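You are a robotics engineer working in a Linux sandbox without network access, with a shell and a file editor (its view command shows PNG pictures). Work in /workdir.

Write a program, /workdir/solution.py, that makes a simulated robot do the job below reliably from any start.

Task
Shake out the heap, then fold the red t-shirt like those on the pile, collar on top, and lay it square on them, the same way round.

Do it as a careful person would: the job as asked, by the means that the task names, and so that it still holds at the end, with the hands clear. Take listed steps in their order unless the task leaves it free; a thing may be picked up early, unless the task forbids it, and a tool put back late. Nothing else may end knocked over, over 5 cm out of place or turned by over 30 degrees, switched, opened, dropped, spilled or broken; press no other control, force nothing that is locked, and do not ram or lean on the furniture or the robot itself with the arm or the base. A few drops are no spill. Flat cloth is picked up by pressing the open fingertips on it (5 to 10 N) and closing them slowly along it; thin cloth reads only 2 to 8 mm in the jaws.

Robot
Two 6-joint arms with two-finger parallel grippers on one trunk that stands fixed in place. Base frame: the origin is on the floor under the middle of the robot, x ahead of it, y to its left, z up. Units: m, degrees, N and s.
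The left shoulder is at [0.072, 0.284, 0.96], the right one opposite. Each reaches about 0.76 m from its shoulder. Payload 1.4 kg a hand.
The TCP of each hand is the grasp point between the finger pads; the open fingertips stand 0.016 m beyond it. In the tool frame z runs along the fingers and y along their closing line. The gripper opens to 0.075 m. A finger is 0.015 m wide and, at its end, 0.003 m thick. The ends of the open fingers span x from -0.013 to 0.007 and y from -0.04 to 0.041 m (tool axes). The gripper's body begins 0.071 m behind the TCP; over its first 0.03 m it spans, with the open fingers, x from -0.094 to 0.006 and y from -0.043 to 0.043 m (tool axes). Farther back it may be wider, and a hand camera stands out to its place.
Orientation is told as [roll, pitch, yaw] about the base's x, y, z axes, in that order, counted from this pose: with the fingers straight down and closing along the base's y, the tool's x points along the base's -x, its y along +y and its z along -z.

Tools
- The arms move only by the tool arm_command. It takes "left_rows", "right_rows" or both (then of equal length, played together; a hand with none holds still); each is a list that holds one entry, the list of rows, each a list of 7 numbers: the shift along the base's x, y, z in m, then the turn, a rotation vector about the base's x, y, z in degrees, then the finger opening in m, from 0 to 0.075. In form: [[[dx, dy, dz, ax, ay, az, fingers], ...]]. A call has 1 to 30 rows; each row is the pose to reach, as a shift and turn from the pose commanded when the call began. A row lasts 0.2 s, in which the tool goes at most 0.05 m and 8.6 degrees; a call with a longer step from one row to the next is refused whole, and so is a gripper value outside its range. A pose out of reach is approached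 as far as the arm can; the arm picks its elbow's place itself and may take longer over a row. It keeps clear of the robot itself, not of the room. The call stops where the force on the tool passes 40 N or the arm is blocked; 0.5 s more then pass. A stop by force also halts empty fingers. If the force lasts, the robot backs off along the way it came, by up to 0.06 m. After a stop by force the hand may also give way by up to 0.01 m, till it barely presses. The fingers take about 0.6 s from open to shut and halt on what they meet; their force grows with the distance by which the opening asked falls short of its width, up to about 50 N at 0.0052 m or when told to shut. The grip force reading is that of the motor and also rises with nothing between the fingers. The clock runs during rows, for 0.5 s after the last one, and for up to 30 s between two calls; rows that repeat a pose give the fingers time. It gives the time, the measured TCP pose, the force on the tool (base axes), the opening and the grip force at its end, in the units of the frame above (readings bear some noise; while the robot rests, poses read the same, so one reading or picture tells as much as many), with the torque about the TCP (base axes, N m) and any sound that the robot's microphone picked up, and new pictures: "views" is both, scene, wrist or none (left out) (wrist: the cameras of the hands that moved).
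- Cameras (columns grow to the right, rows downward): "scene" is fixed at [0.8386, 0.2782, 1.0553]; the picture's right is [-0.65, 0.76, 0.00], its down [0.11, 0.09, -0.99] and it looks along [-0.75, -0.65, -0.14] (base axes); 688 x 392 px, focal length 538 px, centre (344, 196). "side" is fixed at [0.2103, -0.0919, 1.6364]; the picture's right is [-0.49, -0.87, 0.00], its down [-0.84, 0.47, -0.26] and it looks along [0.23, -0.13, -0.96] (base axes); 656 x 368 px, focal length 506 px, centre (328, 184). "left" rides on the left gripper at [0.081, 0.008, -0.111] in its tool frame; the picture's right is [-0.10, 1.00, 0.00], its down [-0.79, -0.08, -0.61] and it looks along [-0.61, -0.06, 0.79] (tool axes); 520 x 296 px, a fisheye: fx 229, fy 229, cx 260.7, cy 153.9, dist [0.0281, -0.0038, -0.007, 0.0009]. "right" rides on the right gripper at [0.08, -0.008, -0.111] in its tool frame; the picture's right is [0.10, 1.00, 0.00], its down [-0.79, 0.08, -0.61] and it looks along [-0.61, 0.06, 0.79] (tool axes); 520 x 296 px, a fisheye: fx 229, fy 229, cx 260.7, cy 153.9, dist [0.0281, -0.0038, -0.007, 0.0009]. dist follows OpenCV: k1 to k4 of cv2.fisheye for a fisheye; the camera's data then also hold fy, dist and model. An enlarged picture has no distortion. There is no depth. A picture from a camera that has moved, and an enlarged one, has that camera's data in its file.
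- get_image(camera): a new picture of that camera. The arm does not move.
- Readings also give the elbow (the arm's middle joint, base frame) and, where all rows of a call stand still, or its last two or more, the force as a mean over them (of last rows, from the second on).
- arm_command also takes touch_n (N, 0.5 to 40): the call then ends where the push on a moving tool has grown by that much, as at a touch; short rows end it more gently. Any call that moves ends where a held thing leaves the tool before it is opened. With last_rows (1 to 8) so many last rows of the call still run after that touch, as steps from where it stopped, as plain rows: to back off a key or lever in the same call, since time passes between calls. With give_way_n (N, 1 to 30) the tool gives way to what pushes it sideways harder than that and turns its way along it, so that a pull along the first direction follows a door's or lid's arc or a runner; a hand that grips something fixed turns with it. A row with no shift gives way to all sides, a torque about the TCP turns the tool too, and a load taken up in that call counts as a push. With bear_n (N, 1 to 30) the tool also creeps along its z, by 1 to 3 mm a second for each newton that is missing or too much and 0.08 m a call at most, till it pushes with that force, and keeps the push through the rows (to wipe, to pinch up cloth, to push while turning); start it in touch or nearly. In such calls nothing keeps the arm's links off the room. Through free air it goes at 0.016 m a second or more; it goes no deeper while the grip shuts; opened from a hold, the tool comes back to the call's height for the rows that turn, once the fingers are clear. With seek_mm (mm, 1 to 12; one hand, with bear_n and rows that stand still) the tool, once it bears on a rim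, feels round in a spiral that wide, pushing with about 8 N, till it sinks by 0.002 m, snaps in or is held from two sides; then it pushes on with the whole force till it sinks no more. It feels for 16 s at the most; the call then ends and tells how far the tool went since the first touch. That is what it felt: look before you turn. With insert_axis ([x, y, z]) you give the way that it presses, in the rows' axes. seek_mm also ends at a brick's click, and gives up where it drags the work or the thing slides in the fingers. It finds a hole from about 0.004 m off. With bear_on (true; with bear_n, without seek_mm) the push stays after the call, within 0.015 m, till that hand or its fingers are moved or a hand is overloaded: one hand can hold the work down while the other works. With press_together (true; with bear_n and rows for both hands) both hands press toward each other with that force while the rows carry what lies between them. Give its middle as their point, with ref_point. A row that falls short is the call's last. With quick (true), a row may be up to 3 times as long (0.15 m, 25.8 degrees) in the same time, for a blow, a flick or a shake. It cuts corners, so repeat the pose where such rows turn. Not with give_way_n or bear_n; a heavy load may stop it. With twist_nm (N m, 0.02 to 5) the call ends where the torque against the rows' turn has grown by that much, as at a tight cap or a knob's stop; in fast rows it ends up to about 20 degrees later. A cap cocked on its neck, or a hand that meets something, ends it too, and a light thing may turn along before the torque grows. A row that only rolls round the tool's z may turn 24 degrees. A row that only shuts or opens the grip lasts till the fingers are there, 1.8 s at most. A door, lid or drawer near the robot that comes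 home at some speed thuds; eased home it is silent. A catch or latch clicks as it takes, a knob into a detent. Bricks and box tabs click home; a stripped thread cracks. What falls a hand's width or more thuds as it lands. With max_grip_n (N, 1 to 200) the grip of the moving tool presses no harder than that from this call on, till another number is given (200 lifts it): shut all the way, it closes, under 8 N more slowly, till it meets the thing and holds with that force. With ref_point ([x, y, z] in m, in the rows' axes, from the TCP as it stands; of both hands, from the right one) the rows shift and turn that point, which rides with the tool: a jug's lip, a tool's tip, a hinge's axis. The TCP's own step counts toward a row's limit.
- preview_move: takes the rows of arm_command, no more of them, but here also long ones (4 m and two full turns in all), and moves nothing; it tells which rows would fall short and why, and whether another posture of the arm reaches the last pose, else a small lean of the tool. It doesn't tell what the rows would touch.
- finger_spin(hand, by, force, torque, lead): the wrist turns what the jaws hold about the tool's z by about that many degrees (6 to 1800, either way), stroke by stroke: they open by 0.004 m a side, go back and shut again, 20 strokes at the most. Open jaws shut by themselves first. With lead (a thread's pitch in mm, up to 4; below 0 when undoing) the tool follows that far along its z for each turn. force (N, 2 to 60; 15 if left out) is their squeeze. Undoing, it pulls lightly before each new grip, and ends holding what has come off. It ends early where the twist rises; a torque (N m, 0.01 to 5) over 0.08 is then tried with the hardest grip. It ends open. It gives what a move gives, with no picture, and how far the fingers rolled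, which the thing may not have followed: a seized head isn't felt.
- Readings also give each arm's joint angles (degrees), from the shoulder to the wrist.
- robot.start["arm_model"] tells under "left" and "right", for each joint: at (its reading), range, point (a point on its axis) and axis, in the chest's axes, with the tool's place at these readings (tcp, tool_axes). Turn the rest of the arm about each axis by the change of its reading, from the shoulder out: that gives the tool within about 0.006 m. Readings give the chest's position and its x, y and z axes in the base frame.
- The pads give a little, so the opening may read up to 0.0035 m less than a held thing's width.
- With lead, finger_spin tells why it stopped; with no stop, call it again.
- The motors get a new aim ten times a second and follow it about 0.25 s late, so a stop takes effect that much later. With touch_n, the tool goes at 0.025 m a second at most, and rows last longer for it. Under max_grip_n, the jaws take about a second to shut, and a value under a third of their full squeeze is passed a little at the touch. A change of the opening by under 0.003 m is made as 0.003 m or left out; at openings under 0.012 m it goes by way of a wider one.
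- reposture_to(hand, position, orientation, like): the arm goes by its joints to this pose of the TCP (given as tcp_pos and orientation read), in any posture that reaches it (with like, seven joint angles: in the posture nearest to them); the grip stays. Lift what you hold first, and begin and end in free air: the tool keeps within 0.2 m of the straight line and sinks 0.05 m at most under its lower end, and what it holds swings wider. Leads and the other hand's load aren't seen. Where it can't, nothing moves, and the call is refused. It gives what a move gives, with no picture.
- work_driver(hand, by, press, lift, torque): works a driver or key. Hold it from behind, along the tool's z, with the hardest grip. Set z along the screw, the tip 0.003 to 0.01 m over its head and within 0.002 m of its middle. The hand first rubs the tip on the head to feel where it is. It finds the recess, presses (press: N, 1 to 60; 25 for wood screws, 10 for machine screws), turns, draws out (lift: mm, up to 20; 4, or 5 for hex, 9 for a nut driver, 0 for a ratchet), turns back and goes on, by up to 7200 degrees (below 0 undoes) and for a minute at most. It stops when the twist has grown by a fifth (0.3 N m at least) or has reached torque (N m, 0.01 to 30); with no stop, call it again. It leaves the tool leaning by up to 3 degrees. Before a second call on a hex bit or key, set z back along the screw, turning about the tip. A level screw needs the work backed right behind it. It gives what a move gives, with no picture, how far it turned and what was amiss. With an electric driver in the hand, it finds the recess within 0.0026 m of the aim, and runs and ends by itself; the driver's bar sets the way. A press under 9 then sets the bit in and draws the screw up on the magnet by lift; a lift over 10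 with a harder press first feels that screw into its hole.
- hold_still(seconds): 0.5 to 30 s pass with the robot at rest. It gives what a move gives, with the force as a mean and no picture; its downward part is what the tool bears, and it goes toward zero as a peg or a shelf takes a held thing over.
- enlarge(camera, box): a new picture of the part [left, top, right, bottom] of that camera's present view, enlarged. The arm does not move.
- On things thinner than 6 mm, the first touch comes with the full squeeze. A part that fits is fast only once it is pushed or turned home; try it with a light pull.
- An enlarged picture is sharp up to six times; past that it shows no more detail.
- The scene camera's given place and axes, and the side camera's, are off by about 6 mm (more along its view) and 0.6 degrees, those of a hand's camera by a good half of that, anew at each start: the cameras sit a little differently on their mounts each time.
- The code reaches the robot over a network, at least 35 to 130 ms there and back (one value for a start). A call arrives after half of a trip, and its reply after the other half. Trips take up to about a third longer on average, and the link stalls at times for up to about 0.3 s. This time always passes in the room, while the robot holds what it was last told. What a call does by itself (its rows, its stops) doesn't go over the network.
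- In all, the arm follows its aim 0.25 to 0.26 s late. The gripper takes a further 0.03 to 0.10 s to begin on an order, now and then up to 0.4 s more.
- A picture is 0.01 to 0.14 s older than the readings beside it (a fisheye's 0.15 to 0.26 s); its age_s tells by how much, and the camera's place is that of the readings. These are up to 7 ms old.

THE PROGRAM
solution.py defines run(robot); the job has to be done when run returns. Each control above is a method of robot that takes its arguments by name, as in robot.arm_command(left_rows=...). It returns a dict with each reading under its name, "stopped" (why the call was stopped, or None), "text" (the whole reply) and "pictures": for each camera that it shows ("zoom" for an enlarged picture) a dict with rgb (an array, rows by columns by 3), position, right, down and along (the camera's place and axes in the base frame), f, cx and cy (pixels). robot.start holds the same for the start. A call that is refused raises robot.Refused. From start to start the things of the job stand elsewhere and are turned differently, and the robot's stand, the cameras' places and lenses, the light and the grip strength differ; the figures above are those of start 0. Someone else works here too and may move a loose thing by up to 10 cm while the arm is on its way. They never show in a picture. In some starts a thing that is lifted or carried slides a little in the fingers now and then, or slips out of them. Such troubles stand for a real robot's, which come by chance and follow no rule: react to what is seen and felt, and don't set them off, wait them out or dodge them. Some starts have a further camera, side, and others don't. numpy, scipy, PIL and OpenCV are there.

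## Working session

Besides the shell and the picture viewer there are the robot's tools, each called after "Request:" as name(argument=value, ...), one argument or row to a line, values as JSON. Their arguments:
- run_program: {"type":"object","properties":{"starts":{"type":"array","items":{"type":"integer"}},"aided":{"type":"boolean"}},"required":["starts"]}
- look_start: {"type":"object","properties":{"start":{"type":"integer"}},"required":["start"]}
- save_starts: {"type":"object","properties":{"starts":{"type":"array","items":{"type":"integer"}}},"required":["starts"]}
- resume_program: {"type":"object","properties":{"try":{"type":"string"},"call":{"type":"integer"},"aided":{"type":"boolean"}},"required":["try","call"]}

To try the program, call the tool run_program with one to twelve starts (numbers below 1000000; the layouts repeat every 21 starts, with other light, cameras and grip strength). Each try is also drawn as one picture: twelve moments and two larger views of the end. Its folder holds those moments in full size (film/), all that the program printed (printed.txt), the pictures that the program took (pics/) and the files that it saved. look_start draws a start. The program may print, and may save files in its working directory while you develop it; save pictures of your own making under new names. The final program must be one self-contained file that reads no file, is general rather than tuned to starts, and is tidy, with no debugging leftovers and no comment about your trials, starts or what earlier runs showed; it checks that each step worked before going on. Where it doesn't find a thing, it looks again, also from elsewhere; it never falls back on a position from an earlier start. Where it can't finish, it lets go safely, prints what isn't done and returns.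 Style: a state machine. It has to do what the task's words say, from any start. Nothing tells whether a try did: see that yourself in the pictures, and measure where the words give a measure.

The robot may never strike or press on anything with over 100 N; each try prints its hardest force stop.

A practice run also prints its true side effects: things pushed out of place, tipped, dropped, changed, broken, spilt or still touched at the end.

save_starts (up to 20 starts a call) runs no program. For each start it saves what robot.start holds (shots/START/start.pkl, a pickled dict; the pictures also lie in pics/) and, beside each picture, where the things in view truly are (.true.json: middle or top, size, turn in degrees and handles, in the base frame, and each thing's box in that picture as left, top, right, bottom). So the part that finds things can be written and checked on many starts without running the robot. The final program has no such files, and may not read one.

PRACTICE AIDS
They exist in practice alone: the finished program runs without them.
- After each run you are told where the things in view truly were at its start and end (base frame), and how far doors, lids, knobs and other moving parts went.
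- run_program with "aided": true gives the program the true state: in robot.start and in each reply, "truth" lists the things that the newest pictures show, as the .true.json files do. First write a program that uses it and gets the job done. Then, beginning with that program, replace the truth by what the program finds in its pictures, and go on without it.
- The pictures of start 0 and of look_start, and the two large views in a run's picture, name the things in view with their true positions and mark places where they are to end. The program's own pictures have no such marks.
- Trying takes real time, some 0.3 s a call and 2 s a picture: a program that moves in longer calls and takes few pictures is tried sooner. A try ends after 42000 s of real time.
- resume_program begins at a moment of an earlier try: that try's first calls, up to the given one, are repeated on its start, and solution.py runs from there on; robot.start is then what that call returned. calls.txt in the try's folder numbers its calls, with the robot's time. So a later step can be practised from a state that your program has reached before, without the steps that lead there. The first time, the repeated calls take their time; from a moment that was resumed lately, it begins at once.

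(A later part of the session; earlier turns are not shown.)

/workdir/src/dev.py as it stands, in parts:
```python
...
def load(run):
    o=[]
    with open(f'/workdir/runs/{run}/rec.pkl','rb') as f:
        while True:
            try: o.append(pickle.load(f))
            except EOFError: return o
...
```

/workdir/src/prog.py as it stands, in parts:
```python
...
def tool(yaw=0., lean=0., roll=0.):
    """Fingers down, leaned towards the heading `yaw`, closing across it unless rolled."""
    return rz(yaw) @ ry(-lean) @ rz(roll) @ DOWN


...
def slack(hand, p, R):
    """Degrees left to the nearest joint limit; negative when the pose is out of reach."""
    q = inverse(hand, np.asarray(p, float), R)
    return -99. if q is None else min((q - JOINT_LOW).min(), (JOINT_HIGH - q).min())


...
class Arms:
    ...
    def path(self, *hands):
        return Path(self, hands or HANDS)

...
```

```bash
cd /workdir && cat src/p6_pile.py src/e_common.py src/dev.py exp/e5.py exp/e2.py build.py fake.py show.py
```

```text
# ------------------------------------------------------- sliding the pile
#
# One fingertip presses on the pile and tows it. The pile then runs on an arc, whose curvature grows with the
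# distance between its middle and the line of the pull. Places of the pile are rows of (x, y, angle).

FRICTION_RADIUS = 0.112
TOW_AREA = np.array([0.076, 0.055])
TOW_REACH = 0.26, 0.675


def turned(vectors, angles):
    c, s = np.cos(np.radians(angles)), np.sin(np.radians(angles))
    return np.stack([c * vectors[..., 0] - s * vectors[..., 1], s * vectors[..., 0] + c * vectors[..., 1]], -1)


def on_arc(start, end, share):
    """The place after this share of the arc from start to end."""
    turn = end[..., 2] - start[..., 2]
    scale = share * np.sinc(share * turn / 360) / np.sinc(turn / 360)
    chord = turned(end[..., :2] - start[..., :2], (share - 1) * turn / 2) * scale[..., None]
    return start + np.concatenate([chord, share * turn[..., None]], -1)


def tow_holds(start, end, allowed):
    """Where on the pile to press for each arc, and a cost that is infinite where it can't be done."""
    turn = end[..., 2] - start[..., 2]
    course = turned(end[..., :2] - start[..., :2], -start[..., 2] - turn / 2) / np.sinc(turn / 360)[..., None]
    length = np.linalg.norm(course, axis=-1) + 1e-9
    lever = FRICTION_RADIUS ** 2 * np.radians(turn) / length
    ahead = np.linspace(-0.08, 0.08, 9)[:, None]
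    course = course / length[..., None]
    holds = ahead[..., None] * course + lever[..., None] * course[..., ::-1] * [1, -1]
    fit = (abs(holds) < TOW_AREA).all(-1) & (abs(turn) < 125)
    for share in (0, 0.33, 0.67, 1):
        place = on_arc(start, end, share)
        reach = np.linalg.norm(place[..., :2] + turned(holds, place[..., 2]) - BASE['right'][:2], axis=-1)
        fit &= (reach > TOW_REACH[0]) & (reach < TOW_REACH[1]) & (share == 0 or allowed(place))
    costs = np.where(fit, length * (1 + 6 * np.maximum(0.03 - ahead, 0)), np.inf)
    best = costs.argmin(0), np.arange(len(turn))
    return holds[best], costs[best]


def plan_tow(start, goal, allowed, tolerance=0.012):
    """The first of the fewest arcs that lead to the goal, as (hold, end), by trying many ways at random."""
    random = np.random.default_rng(0)
    for arcs in range(1, 5):
        shares = np.linspace(0, 1, arcs + 1)[:, None, None]
        spread = np.array([[0, 0, 0]] + [[0.07, 0.07, 20]] * (arcs - 1) + [[tolerance, tolerance, 300 * tolerance]])
        noise = random.uniform(-1.5, 1.5, (arcs + 1, 8000, 3))
        ways = start + shares * (goal - start) + noise * spread[:, None]
        holds, costs = zip(*[tow_holds(a, b, allowed) for a, b in zip(ways, ways[1:])])
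        total = sum(costs) + 0.04 * (noise[-1] ** 2).sum(-1)
        best = total.argmin()
        if np.isfinite(total[best]):
            return holds[0][best], ways[1, best]
    raise Trouble('the pile cannot be slid there')


def tow(arms, hold, start, end, top):
    """Press on the pile at `hold` and lead it along the arc, turning the fingers with it."""
    places = [on_arc(start, end, share) for share in np.linspace(0, 1, 7)]
    points = [Frame(*place).world(hold) for place in places]
    spin = np.array([place[2] - heading(point - BASE['right'][:2]) for place, point in zip(places, points)])

    def hand(i, above=None):
        outward = points[i] - BASE['right'][:2]
        depth = np.interp(np.linalg.norm(outward), [0.33, 0.48, 0.62], [0.018, 0.027, 0.038])
        for lean in range(10, 60, 2):
            R = tool(heading(outward), lean, np.clip(spin[i] - spin[3], -60, 60))
            p = at_height(points[i], top) - FINGERTIP * R[:, 2]
            if slack('right', p - depth * UP, R) > 4:
                break
        return {'right': (p + (-depth if above is None else above) * UP, R)}

    path = arms.path('right').fingers(0.)
    path.to(hand(0, 0.08), by_joints=True).to(hand(0, 0.012), step=0.025).to(hand(0), step=0.015).wait(1)
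    for i in range(1, len(points)):
        path.to(hand(i), step=0.03)
    return path.wait(1).to(hand(-1, 0.02), step=0.02).to(hand(-1, 0.08))
from dev import *
from prog import *
class Ctx:
    def __init__(s,robot):
        s.robot=Rec(robot); s.A=Arms(s.robot); s.E=E=Eyes(s.robot); s.n=0
        E.calibrate(load('008_start13')[0][3]); E.calibrate(load('011_start13')[1][3]); s.near=E.corner[0]
        s.pile=Frame(.571,-.627,21)
    def look(s,P=None,pile=False,box=None):
        P=P or s.A.path(); E=s.E
        P.to({'left':ASIDE['left'],'right':forward('right',[-33,9,31,74,104,-103]) if pile else SURVEY},by_joints=True,opening=0.).wait(2); r=P.run(views='both')
        v=E.survey(r,'right'); b=(.35,.8,-.85,-.4) if pile else (.15,.8,-.35,.25); h=.8 if pile or box else .746; b=box or b
        z=E.enlarged(v,r,at_height([(b[i],b[j]) for i in(0,1) for j in(2,3)],.76)); top=E.top(v,h,(.1,1.05,-1.,.45)); o,a=top.outline(top.coloured(*RED))
        cv2.imwrite(f'top{s.n}.png',picture(E.top(z,h,b,.001))); s.n+=1; log('area',a); return o
def body(o,F,half):
    q=o[F.local(o)[:,0]<.22]
    def err(x):
        l=Frame(*x[:3]).local(q); return np.maximum(-l[:,0],abs(l[:,1])-x[3])
    x=least_squares(err,[*F.origin,F.angle,half],loss='cauchy',f_scale=.004,x_scale=[1,1,300,1]).x; log('body',x); return Frame(*x[:3]),x[3]
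def reach(h,p,yaw,free):
    p=np.array(p)
    for k in range(30):
        try: fingertips_at(h,p+[.012,-.016*SIDE[h],0],yaw,free,room=2); return fingertips_at(h,p,yaw,free,room=7)
        except Trouble: p=p+[-.003,.004*SIDE[h],0]
def fold(A,F,h,u,v,W=.088):
    s=SIDE[h]; miss=pinch(A,{h:fingertips_at(h,at_height(F.world([u,s*v]),.742),F.angle,15)},opening=.035,lift=.012); log('miss',miss)
    r=v-W; P=A.path(h)
    for a in(50,90,130,165): P.to({h:reach(h,at_height(F.world([u,s*(W+r*np.cos(np.radians(a)))]),.752+.65*r*np.sin(np.radians(a))),F.angle,25)},step=.035)
    P.to({h:reach(h,at_height(F.world([u,s*(W-r+.003)]),.756),F.angle,25)})
    P.by(.001*UP,opening=.025).by(.001*UP,rows=2).by([-.004,-s*.016,.006]).by([-.02,0,.05],step=.03).by([-.03,s*.15,.02]).run()
def half_fold(A,F,half,end=.39,home=.225):
    def two(F,u,z,t=0): return {h:crosswise(h,at_height(F.world([u,SIDE[h]*(half-inset)]),z),F.angle,t) for h in HANDS}
    inset,psi=.016,20
    P=A.path().fingers(.035); P.to({h:(p+[0,SIDE[h]*.05,.02],R) for h,(p,R) in two(F,.012,.80).items()},by_joints=True).run()
    log('miss',pinch(A,two(F,.012,.742),opening=.035,lift=.015)); P=A.path()
    G=Frame(*F.world([min(home-F.origin[0],0),0]),F.angle); P.to(two(G,.012,.765),step=.03)
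    for f,z,t in((.08,.83,0),(.25,.89,-10),(.5,.915,-20),(.78,.87,-30),(.93,.81,-30),(1,.78,-30)): P.to(two(G,.012+f*(end-.012),z,t),step=.04)
    P.by(.001*UP,opening=.03).by(.001*UP,rows=2).to(two(G,end+.025,.795,-30)).by(.06*UP)
    P.to({h:(P.at[h][0]+[-.08,SIDE[h]*.08,.03],P.at[h][1]) for h in HANDS}); P.run(); return G
def pack_frame(o,G):
    l=G.local(o); mid=l[abs(l[:,1]-np.median(l[:,1]))<.05]; u0=np.percentile(mid[:,0],5); band=l[(l[:,0]>u0+.03)&(l[:,0]<u0+.09)]; v0=(band[:,1].max()+band[:,1].min())/2
    log('pack',u0,v0,'len',l[:,0].max()-u0,'wid',np.ptp(band[:,1]),np.ptp(l[:,1])); return Frame(*G.world([u0,v0]),G.angle)
def pick(A,K,psi=38,phi=35,op=.065,deep=.012):
    R=rz(K.angle)@ry(-phi)@tool(90,psi); n=rz(K.angle)@ry(-phi)@np.array([1.,0,0])
    def at(u,z,o): return {'right':(at_height(K.world([u,0]),z)+n*(o/2+.002)-FINGERTIP*R[:,2],R)}
    P=A.path().fingers(op,['right']); P.to({**at(-.03,.81,op),'left':forward('left',[20,-10,100,82,90,0])},by_joints=True).to(at(deep-.012,.76,op),step=.02).to(at(deep,.744,op),rows=2).to(at(deep,.737,op),rows=2).run(views='both')
    P=A.path('right'); P.to(at(deep,.739,.016),opening=.016,rows=4).to(at(deep,.74,.006),opening=0.).by(.003*UP,rows=3).run(views='both')
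def hang(A,K,psi=38):
    P=A.path(); h='right'
    for u,z in((.02,.82),(.08,.92),(.1,1.0)): P.to({h:crosswise(h,at_height(K.world([u,0]),z),K.angle,-psi,0)},step=.035)
    P.to({h:leaning(h,[.45,-.2,1.05],70,psi),'left':leaning('left',[.36,.12,1.0],-45,40)},step=.035).wait(2).run(views='both')
def flip(A,psi=38):
    P=A.path(); h='right'
    P.to({h:leaning(h,[.47,-.3,1.06],0,psi+6),'left':leaning('left',[.36,.05,1.0],-50,50)}).to({h:leaning(h,[.45,-.42,1.07],-75,psi)}).wait(2).run(views='both')
def lay(A,pile,psi=38,L=.225):
    h='right'; P=A.path(h)
    def at(s,z,t=30):
        while True:
            try: return {h:crosswise(h,at_height(pile.world([s-.115,0]),z),pile.angle,psi,t)}
            except Trouble: s-=.005
    P.to(at(.215,.782+L+.05,60),step=.035).wait(2).to(at(.215,.782+L-.005,60),step=.02).run(views='both')
    for a in(20,40,60,78,90):
        c,s=np.cos(np.radians(a)),np.sin(np.radians(a)); P.to(at(.215-.2*s**1.35,.803+(L-.026)*abs(c)**1.35,60-a/4),step=.025)
    P.wait(1); R=P.at[h][1]
    P.by(.001*UP,opening=.03).by(.001*UP,rows=2).by(-.04*R[:,2]-.015*rz(pile.angle)[:,0],step=.02).by(.08*UP).run()
def preview(A,P):
    rows={h:r[len(r)-1::-max(1,-(-len(r)//30))][::-1] for h,r in P.rows.items()}
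    return A.robot.preview_move(**{h+'_rows':[[[*map(float,p-A.aim[h][0]),*map(float,to_rotvec(R@A.aim[h][1].T)),.03] for p,R,_ in rows[h]]] for h in rows})['text']
def sleeve_point(o,F,h):
    l=F.local(o)*[1,SIDE[h]]; m=np.zeros((300,200),np.uint8); cv2.fillPoly(m,[(l[:,::-1]*500).round().astype(np.int32)],1)
    q=np.argwhere(m)/500; q=q[q[:,0]>.22]; q=q[q[:,1]>q[:,1].max()-.026]; return q.mean(0)
def fold_side(A,F,h,sleeve,hem,W=.088):
    s=SIDE[h]; o=HANDS[1-HANDS.index(h)]
    def at(a,dz=0,more=0):
        c,n=np.cos(np.radians(a)),np.sin(np.radians(a)); f=lambda p,W=W:at_height(F.world([p[0],s*(W+(p[1]-W)*c-more)]),.742+dz+.7*(p[1]-W)*n)
        return {h:reach(h,f(sleeve),F.angle,15 if a==0 else 25),o:fingertips_at(o,f(hem,hem[1]-.05),F.angle+s*(58+a/15),5,28+a/20)}
    P=A.path().fingers(.035); P.to({h:at(0,.08)[h],o:leaning(o,at_height(F.world([.02,-s*.15]),.88),0,0)},by_joints=True).to(at(0,.06),by_joints=True)
    P.run()
    log('miss',pinch(A,at(0),opening=.035,lift=.012)); P=A.path()
    for a in(50,90,130,165): P.to(at(a,.01),step=.035)
    P.to(at(180,.012,-.003)); P.by(.001*UP,opening=.025).by(.001*UP,rows=2).to(at(180,.02,.013)).by([-.01,0,.05],step=.03)
    P.to({o:leaning(o,at_height(F.world([.03,-s*.22]),.9),0,0),h:leaning(h,at_height(F.world([.22,s*.1]),.9),0,20)},by_joints=True)
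    P.to({h:leaning(h,at_height(F.world([.1,s*.24]),.9),0,0)},by_joints=True); P.run()

def carry(A,K,psi=38):
    P=A.path(); h='right'
    for u,z in((.03,.83),(.09,.93),(.1,1.02)): P.to({h:crosswise(h,at_height(K.world([u,0]),z),K.angle,-psi,0)},step=.045)
    P.to({h:leaning(h,[.47,-.2,1.06],60,psi),'left':leaning('left',[.36,.12,1.0],-45,40)}).run(views='both')
    P.to({h:leaning(h,[.5,-.32,1.06],0,psi+6)}).to({h:leaning(h,[.52,-.45,1.07],-60,psi+6)}).run(views='both')
def report(C):
    a=cv2.imread(f'top{C.n-1}.png'); c=Box(.571,-.627,21,[.1145,.0945]).corners()
    cv2.polylines(a,[np.stack([(-.4-c[:,1])*1000,(.8-c[:,0])*1000],1).astype(np.int32)],True,(255,255,0),1); cv2.imwrite('final.png',a)
import sys,time,pickle,re,os
sys.path.insert(0,'/workdir/src')
import numpy as np, cv2
np.set_printoptions(precision=3,suppress=True,linewidth=200)
def log(*a):
    with open('log.txt','a') as f: print(*a,file=f)
def start_no(): return int(re.search(r'start(\d+)',os.getcwd()).group(1))
class Rec:
    """Dev wrapper: logs and keeps every reply."""
    def __init__(s,robot):
        s._r=robot; s.start=robot.start; s.Refused=robot.Refused; s.n=0; s.T={}; s.job=None; s.dump('start',{},robot.start)
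    def dump(s,name,kw,r):
        for t in r.get('truth',[]): s.T[t['name']]=t
        with open('rec.pkl','ab') as f: pickle.dump((s.n,name,kw,r),f)
    def __getattr__(s,name):
        def call(**kw):
            t=time.time(); r=getattr(s._r,name)(**kw); s.n+=1; s.dump(name,kw,r)
            if name=='arm_command':
                extra=[l for l in r['text'].split('\n') if l and not l.startswith(('t:','left_','right_','chest','left joint','right joint'))]
                o=f"#{s.n} t{r['t']:.1f} {time.time()-t:.0f}s"
                for h in('left','right'):
                    if h+'_rows' in kw: o+=f" | {h[0]} {np.array(r[h+'_tcp_pos'])} F{np.array(r[h+'_force']).round().astype(int)} w{r[h+'_gripper_width']*1000:.1f} g{r[h+'_grip_force']:.0f}"
                log(o,r['stopped'] or '',*extra)
                for t in r.get('truth',[]):
                    if t['name'].startswith('red') and kw.get('views')=='both': log('     truth',t['own_corners'],t['neck'],t['lies_open'],t['top_z'])
            return r
        return call
def load(run):
    o=[]
    with open(f'/workdir/runs/{run}/rec.pkl','rb') as f:
        while True:
            try: o.append(pickle.load(f))
            except EOFError: return o
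def picture(top): return (np.clip(top.rgb[::-1,::-1,::-1],0,1.4)*180).astype(np.uint8).copy()
def px(top,p): return (np.array(top.rgb.shape[1::-1])-1-((np.asarray(p)[...,:2]-top.origin)/top.cell)[...,::-1]).round().astype(np.int32)
def sheet(ims,cols,out='/workdir/view/a.jpg'):
    H=max(i.shape[0] for i in ims); W=max(i.shape[1] for i in ims); ims=[np.pad(i,((0,H-i.shape[0]),(0,W-i.shape[1]),(0,0))) for i in ims]
    while len(ims)%cols: ims.append(np.zeros_like(ims[0]))
    cv2.imwrite(out,np.vstack([np.hstack(ims[i:i+cols]) for i in range(0,len(ims),cols)]))
import sys; sys.path.insert(0,'/workdir/src')
from e_common import *
def two(F,u,z,t=0,half=.074,psi=20): return {h:crosswise(h,at_height(F.world([u,SIDE[h]*half]),z),F.angle,t,35 if h=='left' else 20) for h in HANDS}
def flip_onto(A,K,pile,L=.215):
    P=A.path().fingers(.05); P.to({h:(p+[0,SIDE[h]*.05,.02],R) for h,(p,R) in two(K,.014,.83,15).items()},by_joints=True).run()
    log('miss',pinch(A,two(K,.016,.748,15),opening=.05,lift=.02)); P=A.path()
    P.to(two(K,.04,.87,10),step=.04).to(two(K,.10,.97,10),step=.04).to(two(K,.08,1.02,15)).run(views='both')
    D=Frame(*pile.world([L/2,0]),pile.angle+180)
    P.to(two(D,-.04,PILE_TOP+L+.02,10),step=.04).wait(1).to(two(D,-.035,PILE_TOP+L-.01,5),step=.02).run(views='both')
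    for a in(20,40,60,78,90):
        c,s=np.cos(np.radians(a)),np.sin(np.radians(a)); P.to(two(D,-.035+(L+.02)*s**1.35,PILE_TOP+.018+(L-.028)*abs(c)**1.35,-a/3),step=.03)
    P.wait(1).run(views='both')
    P.by(.001*UP,opening=.035).by(.001*UP,rows=2).to(two(D,L,PILE_TOP+.05,-30),step=.02).by(.06*UP)
    P.by([-.03,.12,.04],['left']); return P
def run(robot):
    C=Ctx(robot); A=C.A; K=Frame(.436,-.052,-4.5); home=np.array([.571,-.627,21]); pile=home
    def allowed(p):
        c,s=abs(np.cos(np.radians(p[...,2]))),abs(np.sin(np.radians(p[...,2])))
        return (p[...,1]+.115*s+.095*c<fence)&(p[...,0]>C.near+.1)
    def slide(pile,goal,z):
        hold,p=plan_tow(pile,goal,allowed); C.robot.T.pop('folded yellow t-shirt',0); C.robot.T.pop('folded blue t-shirt',0)
        tow(A,hold,pile,p,z).run(views='wrist'); t=C.robot.T.get('folded yellow t-shirt'); b=C.robot.T.get('folded blue t-shirt')
        log('stroke',pile,hold,'pred',p,'true',t and (t['centre'],t['yaw']+90),b and (b['centre'],b['yaw']+90))
        return np.array([*t['centre'][:2],p[2]+wrap(t['yaw']+90-p[2],180)]) if t and 'fake' not in os.getcwd() else p
    off=lambda g:np.hypot(np.linalg.norm(pile[:2]-g[:2]),(pile[2]-g[2])/400)
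    A.path('left').to({'left':ASIDE['left']},by_joints=True).run(); g=np.array([.46,-.275,177]); fence=-.155
    for i in range(4):
        if off(g)>.03: pile=slide(pile,g,PILE_TOP)
    P=flip_onto(A,K,Frame(*pile)); C.look(P,box=(.2,.65,-.55,-.1)); fence=0
    for i in range(4):
        if off(home)>.03: pile=slide(pile,home,PILE_TOP+.008)
        if i==0: C.look(pile=True,box=(.25,.7,-.65,-.2))
    C.look(pile=True); report(C)
import sys; sys.path.insert(0,'/workdir/src')
from dev import *
from prog import *
def run(robot):
    robot=Rec(robot); A=Arms(robot); E=Eyes(robot)
    E.calibrate(load('008_start13')[0][3]); near,left=E.corner
    s=robot.T['red t-shirt']; hem=sorted(np.array(s['own_corners'][:2]),key=lambda p:-p[1])
    P=A.path().fingers(0.); P.to({'left':leaning('left',[near+.02,left-.08,.82],0,-16),'right':SURVEY},by_joints=True).wait(2); E.calibrate(P.run(views='wrist')); near,left=E.corner; log('corner',E.corner,E.wrist_error)
    pinch(A,{h:fingertips_at(h,at_height(a[:2]+[.012,-.008*SIDE[h]],.742),free=0) for h,a in zip(HANDS,hem)})
    w=.148; y0=-.05
    def at(x,z,t): return {h:leaning(h,[x,y0+SIDE[h]*w,z],0,t) for h in HANDS}
    def fling(k):
        P=A.path(); P.to(at(.42,1.0,40)).to(at(.33 if k!=1 else .56,1.22,70)).run()
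        rows=[(.42,1.22,70),(.55,1.21,78),(.66,1.17,82),(.67,1.04,74),(.63,.91,54),(.57,.83,36)]
        if k==1: rows=[(.5,1.22,70),(.39,1.22,70),(.33,1.22,70)]+rows
        if k==2: rows.insert(3,(.67,1.15,82))
        for r in rows: P.to(at(*r),step=.149,turn=25)
        r=P.run(quick=True,views='both'); return robot.T['red t-shirt']['neck'][0]
    res=[fling(k) for k in range(3)]; k=int(np.argmax(res)); log('fling',res)
    if res[2]<res[k]-.03: fling(k)
    P=A.path(); P.to(at(near+.04,.768,10),step=.035); let_go(P,HANDS)
    cnt=[0]
    def look(P):
        P.to({'left':ASIDE['left'],'right':SURVEY},by_joints=True,opening=0.).wait(2); r=P.run(views='both')
        v=E.survey(r,'right'); z=E.enlarged(v,r,at_height([(.25,-.3),(.25,.15),(.75,-.3),(.75,.15)],.74)); top=E.top(v,.746); o,a=top.outline(top.coloured(*RED))
        cv2.imwrite(f'top{cnt[0]}.png',picture(E.top(z,.746,(.2,.8,-.35,.25),.001))); cnt[0]+=1; log('area',a,v.turn); return o
    o=look(P)
    def body(o,F,half):
        q=o[F.local(o)[:,0]<.22]
        def err(x):
            l=Frame(*x[:3]).local(q); return np.maximum(-l[:,0],abs(l[:,1])-x[3])
        x=least_squares(err,[*F.origin,F.angle,half],loss='cauchy',f_scale=.004,x_scale=[1,1,300,1]).x; log('body',x); return Frame(*x[:3]),x[3]
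    F,half=body(o,Frame(near+.03,y0,0),.16); l=F.local(o); length=l[abs(l[:,1])<.08,0].max(); log('length',length)
    W=.088
    def reach(h,p,yaw,free):
        p=np.array(p)
        for k in range(30):
            try: fingertips_at(h,p+[.012,-.016*SIDE[h],0],yaw,free,room=2); return fingertips_at(h,p,yaw,free,room=7)
            except Trouble: p=p+[-.003,.004*SIDE[h],0]
    def fold(h,u,v,P=None):
        s=SIDE[h]; miss=pinch(A,{h:fingertips_at(h,at_height(F.world([u,s*v]),.742),F.angle,15)},lift=.015); log('miss',miss)
        r=v-W; P=A.path(h)
        for a in(50,90,130,165): P.to({h:reach(h,at_height(F.world([u,s*(W+r*np.cos(np.radians(a)))]),.752+.7*r*np.sin(np.radians(a))),F.angle,25)},step=.03)
        P.to({h:reach(h,at_height(F.world([u,s*(W-r+.003)]),.756),F.angle,25)}).wait(1)
        P.by(.001*UP,opening=.025).by(.001*UP,rows=2).by([-.008,-s*.008,.008]).by([-.03,s*.01,.05],step=.03).by([-.04,s*.14,.04]).run(views='wrist')
    P=A.path().fingers(.04); P.to({h:leaning(h,[.45,y0+SIDE[h]*.26,.9],0,10) for h in HANDS},by_joints=True).run()
    for h in HANDS:
        q=l[(l[:,0]>.27)&(l[:,0]<.42)]*[1,SIDE[h]]; m=q[:,1].max(); u=q[q[:,1]>m-.008,0].mean(); log('sleeve',h,u,m); fold(h,u,m-.01)
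    look(A.path())
    P=A.path().fingers(.04); P.to({h:leaning(h,[.35,y0+SIDE[h]*.26,.9],0,0) for h in HANDS},by_joints=True).run()
    for h in HANDS: fold(h,.02,half-.009)
    o=look(A.path()); F,half=body(o,F,.09); l=F.local(o); length=l[abs(l[:,1])<.08,0].max(); log('length',length)
    def two(u,z): return {h:fingertips_at(h,at_height(F.world([u,SIDE[h]*(half-.008)]),z),F.angle-SIDE[h]*15,10) for h in HANDS}
    log('miss',pinch(A,two(.018,.742))); P=A.path(); end=length-.06
    for f,z in((.2,.85),(.5,.91),(.8,.84),(1,.772)): P.to(two(.018+f*(end-.018),z),step=.04)
    P.wait(1); let_go(P,HANDS); o=look(P)
    (x,y),size,ang=cv2.minAreaRect(o.astype(np.float32)); B=Box(x,y,ang,np.array(size)/2).turned_to(F.angle); log('pack',B.origin,B.angle,B.half*2)
    corner=B.world(-B.half*[1,.55]); yaw=B.angle+25; d=rz(yaw)[:,0]
    def scoop(s,z,op,lean=72):
        R=tool(yaw,lean,-90); n=tool(yaw,lean+90)[:,2]; return {'right':(at_height(corner,z)+s*d-.016*R[:,2]+n*(op/2+.003),R)}
    P=A.path().fingers(.06,['right']); P.to({**scoop(-.02,.80,.06),'left':forward('left',[20,-10,100,82,90,0])},by_joints=True).to(scoop(-.02,.737,.06),step=.02).wait(1).run(views='both')
    P=A.path('right'); P.to(scoop(.07,.738,.06),step=.02).run(views='both')
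    P.to(scoop(.07,.745,.014),opening=.014,rows=3).by(.001*UP,opening=0.).by(.003*UP,rows=3).run(views='both')
    P=A.path(); P.to({'right':leaning('right',[.52,-.12,.98],yaw,84,-90),'left':leaning('left',[.5,.17,.98],-60,20)},step=.03).wait(1).run(views='both')
import glob
open('/workdir/src/prog.py','w').write(''.join(open(f).read() for f in sorted(glob.glob('/workdir/src/p[0-9]_*.py'))))
"""Kinematic stand-in to catch crashes and unreachable rows: python3 fake.py RUN:CALL ..."""
import sys,os,pickle,runpy,re,json,glob; sys.path.insert(0,'/workdir/src')
from dev import *
import prog; from prog import *
sys.path.insert(0,'/workdir'); from coll import arm_gap,body_gap
class Fake:
    class Refused(Exception): pass
    def __init__(s,spec):
        T={}; run,c=spec.split(':'); L=load(run); L=L[:int(c)+1] if int(c)>=0 else L; s.start={}; pics={}
        for _,_,_,r in L:
            s.start.update(r); pics.update(r.get('pictures',{}))
            for t in r.get('truth',[]): T[t['name']]=t
        pics.setdefault('zoom',pics['scene']); s.start['pictures']=pics
        s.start['truth']=list(T.values()); s.start['stopped']=None; s.start['text']=''; s.r=dict(s.start); s.t0=s.r['t']; s.p={h:read_pose(s.r,h) for h in HANDS}; s.bad=[]; s.close=[]; s.n=0
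    def arm_command(s,**kw):
        r=s.r=dict(s.r); s.n+=1; seq={h:[s.p[h]]*31 for h in HANDS}
        for h in HANDS:
            if h+'_rows' not in kw: continue
            rows=np.array(kw[h+'_rows'][0]); k=3 if kw.get('quick') else 1; prev=np.zeros(7)
            for i,w in enumerate(rows):
                assert np.linalg.norm(w[:3]-prev[:3])<=.05*k and np.linalg.norm(to_rotvec(from_rotvec(w[3:6])@from_rotvec(prev[3:6]).T))<=8.6*k,('step',h); prev=w
                p,R=s.p[h][0]+w[:3],from_rotvec(w[3:6])@s.p[h][1]
                seq[h][i]=(p,R)
                if slack(h,p,R)<0: s.bad.append((s.n,h,i,p,inverse(h,p,R)))
            s.p[h]=p,R; r[h+'_tcp_pos']=list(p); r[h+'_orientation']=list(Rotation.from_matrix(R@DOWN).as_euler('xyz',degrees=True)); r[h+'_gripper_width']=max(w[6],.003)
        ok=[i for i in range(len(rows)) if all(inverse(h,*seq[h][i]) is not None for h in HANDS)]
        if ok:
            g=min((arm_gap({h:seq[h][i] for h in HANDS}),i) for i in ok); b=min((body_gap(h,*seq[h][i]),i,h) for i in ok for h in HANDS)
            if g[0]<.025 or b[0]<.015: s.close.append(f'call {s.n} arm {g[0]:.3f}@{g[1]} body {b[0]:.3f}@{b[1]}{b[2][0]}')
        r['t']=r['t']+.2*len(rows)+.6; return r
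    def __getattr__(s,n): return lambda **kw:s.r
if __name__=='__main__':
  for spec in sys.argv[1:]:
    n=re.search(r'(\d+)(:-?\d+)?$',spec).group(1); d=f'/tmp/fake_start{n}'; os.makedirs(d,exist_ok=True); os.chdir(d); os.system('rm -f *'); f=Fake(spec)
    if os.path.exists('/tmp/patch.py'): exec(open('/tmp/patch.py').read())
    try: runpy.run_path('/workdir/solution.py')['run'](f)
    except Exception as e:
        import traceback; print(n,[l.strip()[:130] for l in traceback.format_exc().splitlines() if "File" in l or "Error" in l or 'Trouble' in l][-5:])
    print(spec,'t %.0f'%(f.r['t']-f.t0),len(f.bad),f.bad[:3],f.close)
"""show.py cols width run:call:cam ...   (call may be negative or * for all; cam may be *) -> view/a.jpg"""
import sys; sys.path.insert(0,'/workdir/src')
from base import *
cols,W=int(sys.argv[1]),int(sys.argv[2]); ims=[]; cache={}
for spec in sys.argv[3:]:
    run,call,cam=spec.split(':'); L=cache.setdefault(run,None) or load(run); cache[run]=L
    S=[(n,k,c) for n,_,_,r in L for k,c in r.get('pictures',{}).items() if cam=='*' or k in cam.split(',')]
    if call!='*':
        S=[s for x in call.split(',') for s in([S[int(x)]] if int(x)<0 else [s for s in S if s[0]==int(x)])]
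    for n,k,c in S:
        im=c['rgb'][...,::-1].copy(); s=W/im.shape[1]
        im=cv2.resize(im,None,fx=s,fy=s,interpolation=cv2.INTER_AREA if s<1 else cv2.INTER_CUBIC)[:,:W]
        cv2.putText(im,f'{run} {n} {k}',(4,14),0,.45,(255,255,0),1); ims.append(im)
rows=[]
for i in range(0,len(ims),cols):
    r=ims[i:i+cols]; H=max(x.shape[0] for x in r); M=np.zeros((H,W*cols,3),np.uint8)
    for j,x in enumerate(r): M[:x.shape[0],j*W:j*W+x.shape[1]]=x
    rows.append(M)
cv2.imwrite('/workdir/view/a.jpg',np.vstack(rows))
```

```bash
cd /workdir && cat runs/008_start13/solution.py | head -120; cat coll.py; ls runs/024_start13 runs/024_start13/film; cat res.py layouts.py
```

```text
import sys,pickle; sys.path.insert(0,'/workdir/src')
from base import *
VR=fk('right',[61,5,45,82,106,-112]); VL=fk('left',[-17,2,44,81,60,112])
def run(robot):
    robot=Rec(robot); b=Bot(robot); n=start_no(); k=[0,1,2,3,5,6,7,8,9,12,13,14].index(n)
    T={}
    def note(r):
        for t in r.get('truth',[]): T[t['name']]=t
    note(robot.start)
    both(b,fk('left',[10,0,55,82,90,0]),fk('right',[-22,14,43,74,99,-110]),hold=1,views='wrist'); note(b.r)
    both(b,VL,fk('right',[21,-7,56,83,104,-100]),hold=1,views='wrist'); note(b.r)
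    robot.enlarge(camera='right',box=[190,0,330,140])
    s=T['red t-shirt']; tr=T['cardboard flat']; edge=round(s['centre'][0]*20)/20-.1; left=round((s['centre'][1]+.02)*20)/20+.65
    c=np.array(tr['centre']); nrm=rz(tr['yaw']+90)@[1,0,0]; p=c-nrm*.1; p[2]=.78; psi=tr['yaw']+90
    if np.hypot(*(p-BASE['left'])[:2])>0:
        nrm=rz(tr['yaw']+180)@[1,0,0]; p=c+nrm*.13-(rz(tr["yaw"]+90)@[.075,0,0]); p[2]=.78; psi=tr['yaw']+180
    R=pinch_pose('left',p,psi); q=np.array([min(edge+.52,.69),left-.01,.783]); R2=pinch_pose('left',q,90)
    b.go('left',p+[0,0,.07],R,g=.05,joint=True,views='wrist'); b.go('left',p); b.go('left',g=0,max_grip_n=15)
    b.go('left',q,R2,step=.03,views='wrist'); b.go('left',g=.04,max_grip_n=200); b.go('left',q+[-.04,0,.08],views='wrist')
    # pinch both sleeves
    cs=np.array(s['centre']); A=sorted([np.array(x) for x in s['own_corners'][2:]],key=lambda x:-x[1]); G={}
    for h,a in zip(HANDS,A):
        d=(cs-a)[:2]; d/=np.linalg.norm(d); p=np.array([*(a[:2]+.012*d),.756])
        G[h]=easy(h,p,0,m=6) if h=='right' else out(h,p,45)
    op=[.04,.06][k%2]; b.g={h:op for h in HANDS}
    both(b,*[(G[h][0]+[0,0,.1]-.05*G[h][1][:,2],G[h][1]) for h in HANDS],views='wrist')
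    meth=k//2%3
    both(b,*[(G[h][0]+[0,0,[.003,-.008,-.014][meth]],G[h][1]) for h in HANDS],joint=False,step=.03,views='wrist')
    b.play({h:[(*b.cmd[h],op*(1-i/8)) for i in range(1,9)] for h in HANDS},views='wrist',**({'bear_n':5} if meth==0 else {}))
    both(b,easy('left',[.42,-.03,1.1],50),easy('right',[.42,-.31,1.1],50),joint=False)
    both(b,out('left',[.45,.2,1.28],85),out('right',[.45,-.2,1.28],85),joint=False,views='both'); shirt(b.r)
    both(b,out('left',[.45,.3,1.28],85),out('right',[.45,-.3,1.28],85),joint=False,step=.01,touch_n=5,views='both'); shirt(b.r)
    w=(pose(b.r,'left')[0][1]-pose(b.r,'right')[0][1])/2-.005; log('w',w); y0=-.06
    def at(x,z,t,**kw): return both(b,easy('left',[x,y0+w,z],t),easy('right',[x,y0-w,z],t),joint=False,**kw)
    if k<6:
        at(.68,1.2,88,hold=3,views='both'); shirt(b.r)
        at(.68,1.14,85); at(max(edge+.04,.27),.775,30,step=.035)
    else:
        at(.24,1.2,70,hold=3,views='both'); shirt(b.r)
        at(.24,1.0,45); at(.45,.82,40); at(.70,.785,50,step=.035)
    b.play({h:[(*b.cmd[h],.05)] for h in HANDS})
    both(b,*[(b.cmd[h][0]+[0,0,.04]-.06*b.cmd[h][1][:,2],b.cmd[h][1]) for h in HANDS],joint=False)
    b.g={h:.075 for h in HANDS}
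    both(b,fk('left',[-10,0,55,82,90,0]),VR,hold=1,views='both'); shirt(b.r)
    robot.enlarge(camera='right',box=[130,0,390,200]); robot.get_image(camera='side')
import sys,re; sys.path.insert(0,'/workdir/src')
from dev import *
from prog import *
def skeleton(h,p,R):
    q=inverse(h,p,R); s=-SIDE[h]; M=rz(s*q[0]); a=BASE[h]+M@[.02,0,0]; M=M@ry(q[1]); b=a+M@[0,0,UPPER_ARM]; M=M@ry(q[2]-90); b2=b+M@[.05,0,FOREARM_RISE]; c=b+M@[FOREARM,0,FOREARM_RISE]
    d=p-R@WRIST_TO_TCP; T=lambda *v:p+R@np.array(v,float)
    return [(a,b),(b2,c),(c,d),(d,T(-.044,0,-.08)),(T(-.044,-.02,-.07),T(-.044,.02,-.07)),(T(0,0,-.11),T(.081,0,-.111)),(T(-.03,0,-.06),T(0,0,.01))]
def dist(A,B):
    t=np.linspace(0,1,9)[:,None]; a=np.array([p+t*(q-p) for p,q in A]); b=np.array([p+t*(q-p) for p,q in B])
    return np.linalg.norm(a[:,None,:,None]-b[None,:,None,:],axis=-1).min((2,3))
if 0:
    S=pickle.load(open('runs/014_start13/samples.pkl','rb')); X=[];Y=[]
    for G,t in S:
        if 'body' in t:
            for h in HANDS:
                for l in t.split('\n'):
                    if l.startswith(h) and 'body' in l and len(sys.argv)>1: print(h,G[h][0],inverse(h,*G[h][:2]).round(),l[22:34])
            continue
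        if 'row 1' in t: continue
        X.append(dist(*[skeleton(h,*G[h][:2]) for h in HANDS])); Y.append('other arm' in t)
    X=np.array(X);Y=np.array(Y); print(len(Y),Y.sum())
    gap=lambda r:(X-r[:,None]-r[None,:]).min((1,2))
    f=lambda r:np.logaddexp(0,np.where(Y,1,-1)*gap(r)/.004).sum()+(((r-.055)/.02)**2).sum()
    r=minimize(f,np.full(7,.055),method='Powell').x; g=gap(r); print(r,((g<0)!=Y).sum(),'max gap of hits',np.sort(g[Y])[-6:],'min gap of free',np.sort(g[~Y])[:6])
RAD=np.array([0.06,0.047,0.061,0.025,0.008,0.012,0.014])
def arm_gap(G): return (dist(*[skeleton(h,*G[h][:2]) for h in HANDS])-RAD[:,None]-RAD[None,:]).min()
def body_gap(h,p,R):
    B=np.array([[a+s*(b-a) for s in np.linspace(0,1,7)] for a,b in skeleton(h,p,R)[1:]])
    d=np.stack([np.maximum(B[...,0]-.165,0),np.maximum(np.maximum(B[...,2]-.851,.826-B[...,2]),0)],-1); return (np.linalg.norm(d,axis=-1)-np.array([.047,.038,.025,.007,.018,.014])[:,None]).min()
runs/024_start13:
calls.txt
film
film.png
final.png
log.txt
pics
printed.txt
rec.pkl
solution.py
top0.png
top1.png
top2.png

runs/024_start13/film:
00_170s.png
01_173s.png
02_183s.png
03_195s.png
04_214s.png
05_216s.png
06_223s.png
07_229s.png
08_245s.png
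09_260s.png
10_269s.png
11_269s.png
import sys,glob; sys.path.insert(0,'/workdir/src')
from dev import *
R=sorted(glob.glob('/workdir/runs/*_start13'))[-1]; os.system(f'rm -f /workdir/view/a.jpg; date; echo {R}; cut -c1-170 {R}/log.txt'); L=load(R.split('/')[-1]); ims=[]
if os.path.exists(R+'/final.png'): ims.append(cv2.imread(R+'/final.png'))
for spec in sys.argv[1:]:
    n,c=spec.split(':'); a=L[int(n)][3]['pictures'][c]['rgb'][...,::-1]; a=a[:,:450] if c=='scene' else a; ims.append(cv2.resize(a.copy(),(450,int(450*a.shape[0]/a.shape[1]))))
sheet(ims,4)
import sys,json,glob; sys.path.insert(0,'/workdir/src')
from dev import *
from prog import *
def layout(n):
    T={}
    for f in glob.glob(f'/workdir/shots/{n}/**/*.true.json',recursive=True):
        d=json.load(open(f)); d=d if isinstance(d,list) else d.get('things',d.get('truth',[]))
        for t in d: T[t['name']]=t
    for run in sorted(glob.glob(f'/workdir/runs/008_start{n}')):
        for _,_,_,r in load(run.split('/')[-1]):
            for t in r.get('truth',[]): T.setdefault(t['name'],t)
    for run in glob.glob(f'/workdir/runs/006_start{n}/log.pkl'):
        try:
            for x in pickle.load(open(run,'rb')):
                for r in (x if isinstance(x,(list,tuple)) else [x]):
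                    if isinstance(r,dict):
                        for t in r.get('truth',[]): T.setdefault(t['name'],t)
        except Exception as e: pass
    return T
if __name__=='__main__':
  for n in range(21):
    T=layout(n); o=f'{n:2d}'
    h=T.get('red t-shirt'); t=T.get('cardboard flat'); p=T.get('folded yellow t-shirt')
    o+=f" heap {h['centre'][:2]}" if h else ' heap ?'
    o+=f" tray {t['centre'][:2]} {t['yaw']:.0f}" if t else ' tray ?'
    if p:
        c=np.array(p['centre'][:2]); a=wrap(p['yaw']+90); F=Frame(*c,a); b=BASE['right'][:2]; r=lambda uv:np.linalg.norm(F.world(uv)-b)
        o+=f" pile {c} ax {a:.0f} az {heading(c-b):.0f} r near {r([-.115,0]):.2f} mid {r([0,0]):.2f} far {r([.115,0]):.2f}"
    print(o)
```

```bash
cd /workdir && cat > /tmp/t1.py <<'E'
import sys; sys.path.insert(0,'/workdir/src'); sys.path.insert(0,'/workdir')
from dev import *
from prog import *
for roll in (0,180):
  print('roll',roll)
  for rel in range(-180,181,20):
    o=[]
    for lean in (20,30,38,45):
        rs=[r for r in np.arange(.2,.8,.01) if slack('right',np.array([.06+r,-.3,.752])-.016*tool(rel,lean,roll)[:,2],tool(rel,lean,roll))>4]
        o.append(f'{min(rs):.2f}-{max(rs):.2f}' if rs else '    -    ')
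    print(rel,*o)
E
python3 /tmp/t1.py; ls runs | tr '\n' ' ' | cut -c1-1500
```

```text
roll 0
-180     -         -         -         -    
-160     -         -         -         -    
-140     -         -         -         -    
-120     -         -         -         -    
-100 0.20-0.52 0.26-0.50 0.46-0.49     -    
-80 0.20-0.53 0.20-0.54 0.20-0.54 0.21-0.54
-60 0.20-0.55 0.20-0.57 0.20-0.59 0.20-0.60
-40 0.20-0.56 0.20-0.60 0.20-0.62 0.22-0.64
-20 0.20-0.57 0.20-0.61 0.24-0.64 0.26-0.67
0 0.20-0.57 0.21-0.62 0.25-0.65 0.28-0.68
20 0.20-0.57 0.20-0.61 0.24-0.64 0.26-0.67
40 0.20-0.56 0.20-0.60 0.20-0.62 0.22-0.64
60 0.20-0.55 0.20-0.57 0.20-0.59 0.20-0.60
80 0.20-0.53 0.20-0.54 0.20-0.54 0.21-0.54
100 0.20-0.52 0.26-0.50 0.46-0.49     -    
120     -         -         -         -    
140     -         -         -         -    
160     -         -         -         -    
180     -         -         -         -    
roll 180
-180 0.20-0.39 0.20-0.33 0.20-0.29 0.20-0.25
-160 0.20-0.39 0.20-0.34 0.20-0.30 0.20-0.26
-140 0.20-0.42 0.20-0.37 0.20-0.33 0.20-0.29
-120 0.20-0.45 0.20-0.41 0.20-0.38 0.20-0.34
-100 0.20-0.49 0.20-0.47 0.20-0.45 0.20-0.43
-80 0.20-0.54 0.20-0.53 0.20-0.53 0.20-0.52
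-60 0.20-0.58 0.20-0.60 0.20-0.60 0.20-0.61
-40 0.20-0.20 0.20-0.24 0.20-0.27 0.20-0.28
-20     -         -         -         -    
0     -         -         -         -    
20     -         -         -         -    
40 0.20-0.20 0.20-0.24 0.20-0.27 0.20-0.28
60 0.20-0.58 0.20-0.60 0.20-0.60 0.20-0.61
80 0.20-0.54 0.20-0.53 0.20-0.53 0.20-0.52
100 0.20-0.49 0.20-0.47 0.20-0.45 0.20-0.43
120 0.20-0.45 0.20-0.41 0.20-0.38 0.20-0.34
140 0.20-0.42 0.20-0.37 0.20-0.33 0.20-0.29
160 0.20-0.39 0.20-0.34 0.20-0.30 0.20-0.26
180 0.20-0.39 0.20-0.33 0.20-0.29 0.20-0.25
003_start0 004_start0 004_start1 004_start2 004_start3 005_start0 006_start0 006_start1 006_start10 006_start11 006_start2 006_start3 006_start4 006_start5 006_start6 006_start7 006_start8 006_start9 007_start0 007_start1 007_start12 007_start13 007_start5 007_start8 008_start0 008_start1 008_start12 008_start13 008_start14 008_start2 008_start3 008_start5 008_start6 008_start7 008_start8 008_start9 009_start13 010_start7 011_start13 012_start13 013_start13 014_start13 015_start13 016_start13 017_start13 018_start13 019_start13 020_start13 020_start34 020_start55 020_start76 020_start97 021_start13 021_start34 021_start55 021_start76 021_start97 022_start13 023_start118 023_start13 023_start139 023_start160 023_start181 023_start34 023_start55 023_start76 023_start97 024_start13 
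```

View /workdir/runs/024_start13/film.png

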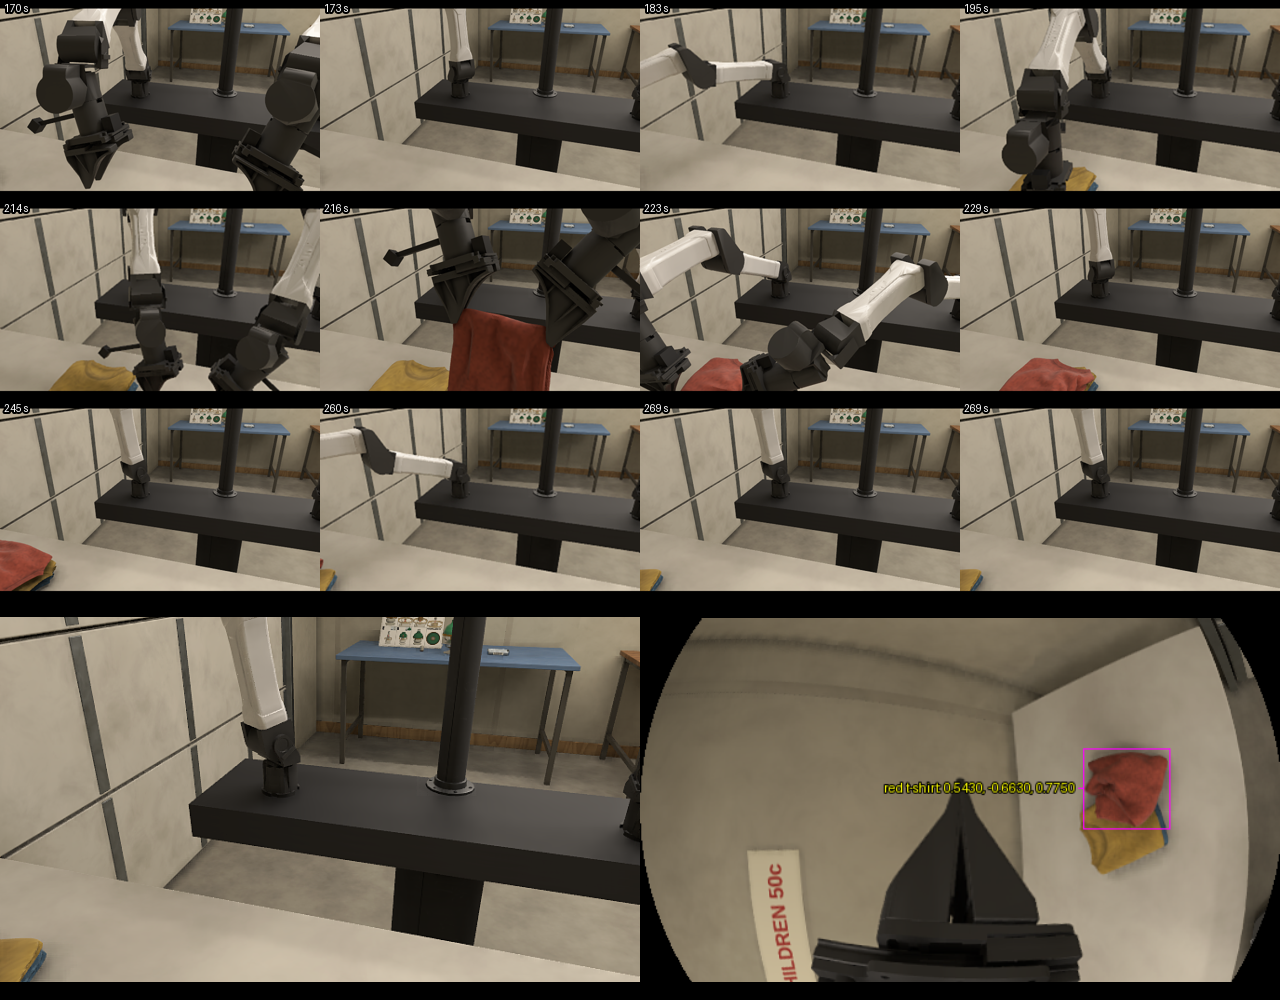

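```bash
cd /workdir && python3 layouts.py; python3 -c "
import sys; sys.path.insert(0,'src')
from dev import *
L=load('024_start13')
T={}
for x in L:
    for t in x[3].get('truth',[]): T[t['name']]=t
for t in T.values(): print(t)
"
```

```text
 0 heap [0.406, -0.313] tray [0.591, 0.096] -113 pile [ 0.468 -0.65 ] ax 2 az -41 r near 0.46 mid 0.54 far 0.63
 1 heap [0.344, -0.327] tray [0.528, 0.086] -66 pile [ 0.466 -0.735] ax 20 az -47 r near 0.56 mid 0.60 far 0.65
 2 heap [0.344, -0.377] tray [0.493, 0.007] -101 pile [ 0.556 -0.815] ax -31 az -46 r near 0.60 mid 0.72 far 0.83
 3 heap [0.344, -0.377] tray [0.524, -0.006] -72 pile [ 0.557 -0.794] ax 27 az -45 r near 0.67 mid 0.70 far 0.74
 4 heap [0.456, -0.313] tray [0.662, 0.085] -67 pile [ 0.556 -0.779] ax 20 az -44 r near 0.65 mid 0.69 far 0.75
 5 heap [0.406, -0.313] tray [0.61, 0.062] -76 pile [ 0.502 -0.759] ax 28 az -46 r near 0.62 mid 0.64 far 0.68
 6 heap [0.406, -0.363] tray [0.51, 0.041] -60 pile [ 0.523 -0.758] ax 17 az -45 r near 0.61 mid 0.65 far 0.71
 7 heap [0.306, -0.363] tray [0.421, 0.017] -108 pile [ 0.463 -0.747] ax -11 az -48 r near 0.51 mid 0.60 far 0.70
 8 heap [0.294, -0.327] tray [0.456, 0.084] -67 pile [ 0.401 -0.653] ax -20 az -46 r near 0.39 mid 0.49 far 0.60
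 9 heap [0.344, -0.327] tray [0.526, 0.038] -81 pile [ 0.624 -0.702] ax -24 az -35 r near 0.58 mid 0.69 far 0.81
10 heap [0.444, -0.327] tray [0.657, 0.076] -59 pile [ 0.553 -0.8  ] ax -7 az -45 r near 0.62 mid 0.70 far 0.80
11 heap [0.406, -0.313] tray [0.533, 0.119] -116 pile [ 0.682 -0.698] ax 4 az -33 r near 0.65 mid 0.74 far 0.83
12 heap [0.294, -0.277] tray [0.477, 0.136] -109 pile [ 0.437 -0.66 ] ax 22 az -44 r near 0.49 mid 0.52 far 0.58
13 heap [0.356, -0.263] tray [0.487, 0.104] -97 pile [ 0.571 -0.627] ax 21 az -33 r near 0.55 mid 0.61 far 0.68
14 heap [0.294, -0.377] tray [0.484, -0.007] -91 pile [ 0.455 -0.719] ax -15 az -47 r near 0.48 mid 0.58 far 0.68
15 heap [0.294, -0.277] tray [0.475, 0.137] -116 pile [ 0.534 -0.721] ax 18 az -42 r near 0.58 mid 0.63 far 0.70
16 heap [0.356, -0.313] tray [0.535, 0.071] -106
17 heap [0.356, -0.363] tray [0.545, 0.054] -77
18 heap [0.506, -0.263] tray ?
19 heap [0.356, -0.313] tray [0.466, 0.053] -65
20 heap [0.406, -0.313] tray [0.589, 0.086] -87
{'name': 'red t-shirt', 'centre': [0.543, -0.663, 0.775], 'corners': [[0.672, -0.653, 0.754], [0.495, -0.553, 0.802], [0.427, -0.699, 0.75], [0.65, -0.734, 0.751]], 'top_z': 0.825, 'own_corners': [[0.606, -0.705, 0.763], [0.618, -0.632, 0.788], [0.556, -0.68, 0.776], [0.599, -0.666, 0.772]], 'lies_open': 0.23, 'neck': [0.649, -0.71, 0.757]}
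{'name': 'folded yellow t-shirt', 'centre': [0.572, -0.543, 0.771], 'size': [0.189, 0.229, 0.021], 'yaw': -70.0, 'tilt': 0, 'foot_top_z': [0.761, 0.782]}
{'name': 'folded blue t-shirt', 'centre': [0.573, -0.549, 0.75], 'size': [0.189, 0.229, 0.021], 'yaw': -72.0, 'tilt': 0, 'foot_top_z': [0.738, 0.762]}
{'name': 'cardboard flat', 'centre': [0.791, 0.283, 0.767], 'size': [0.26, 0.2, 0.055], 'yaw': -76.0, 'tilt': 0, 'foot_top_z': [0.74, 0.795]}
```

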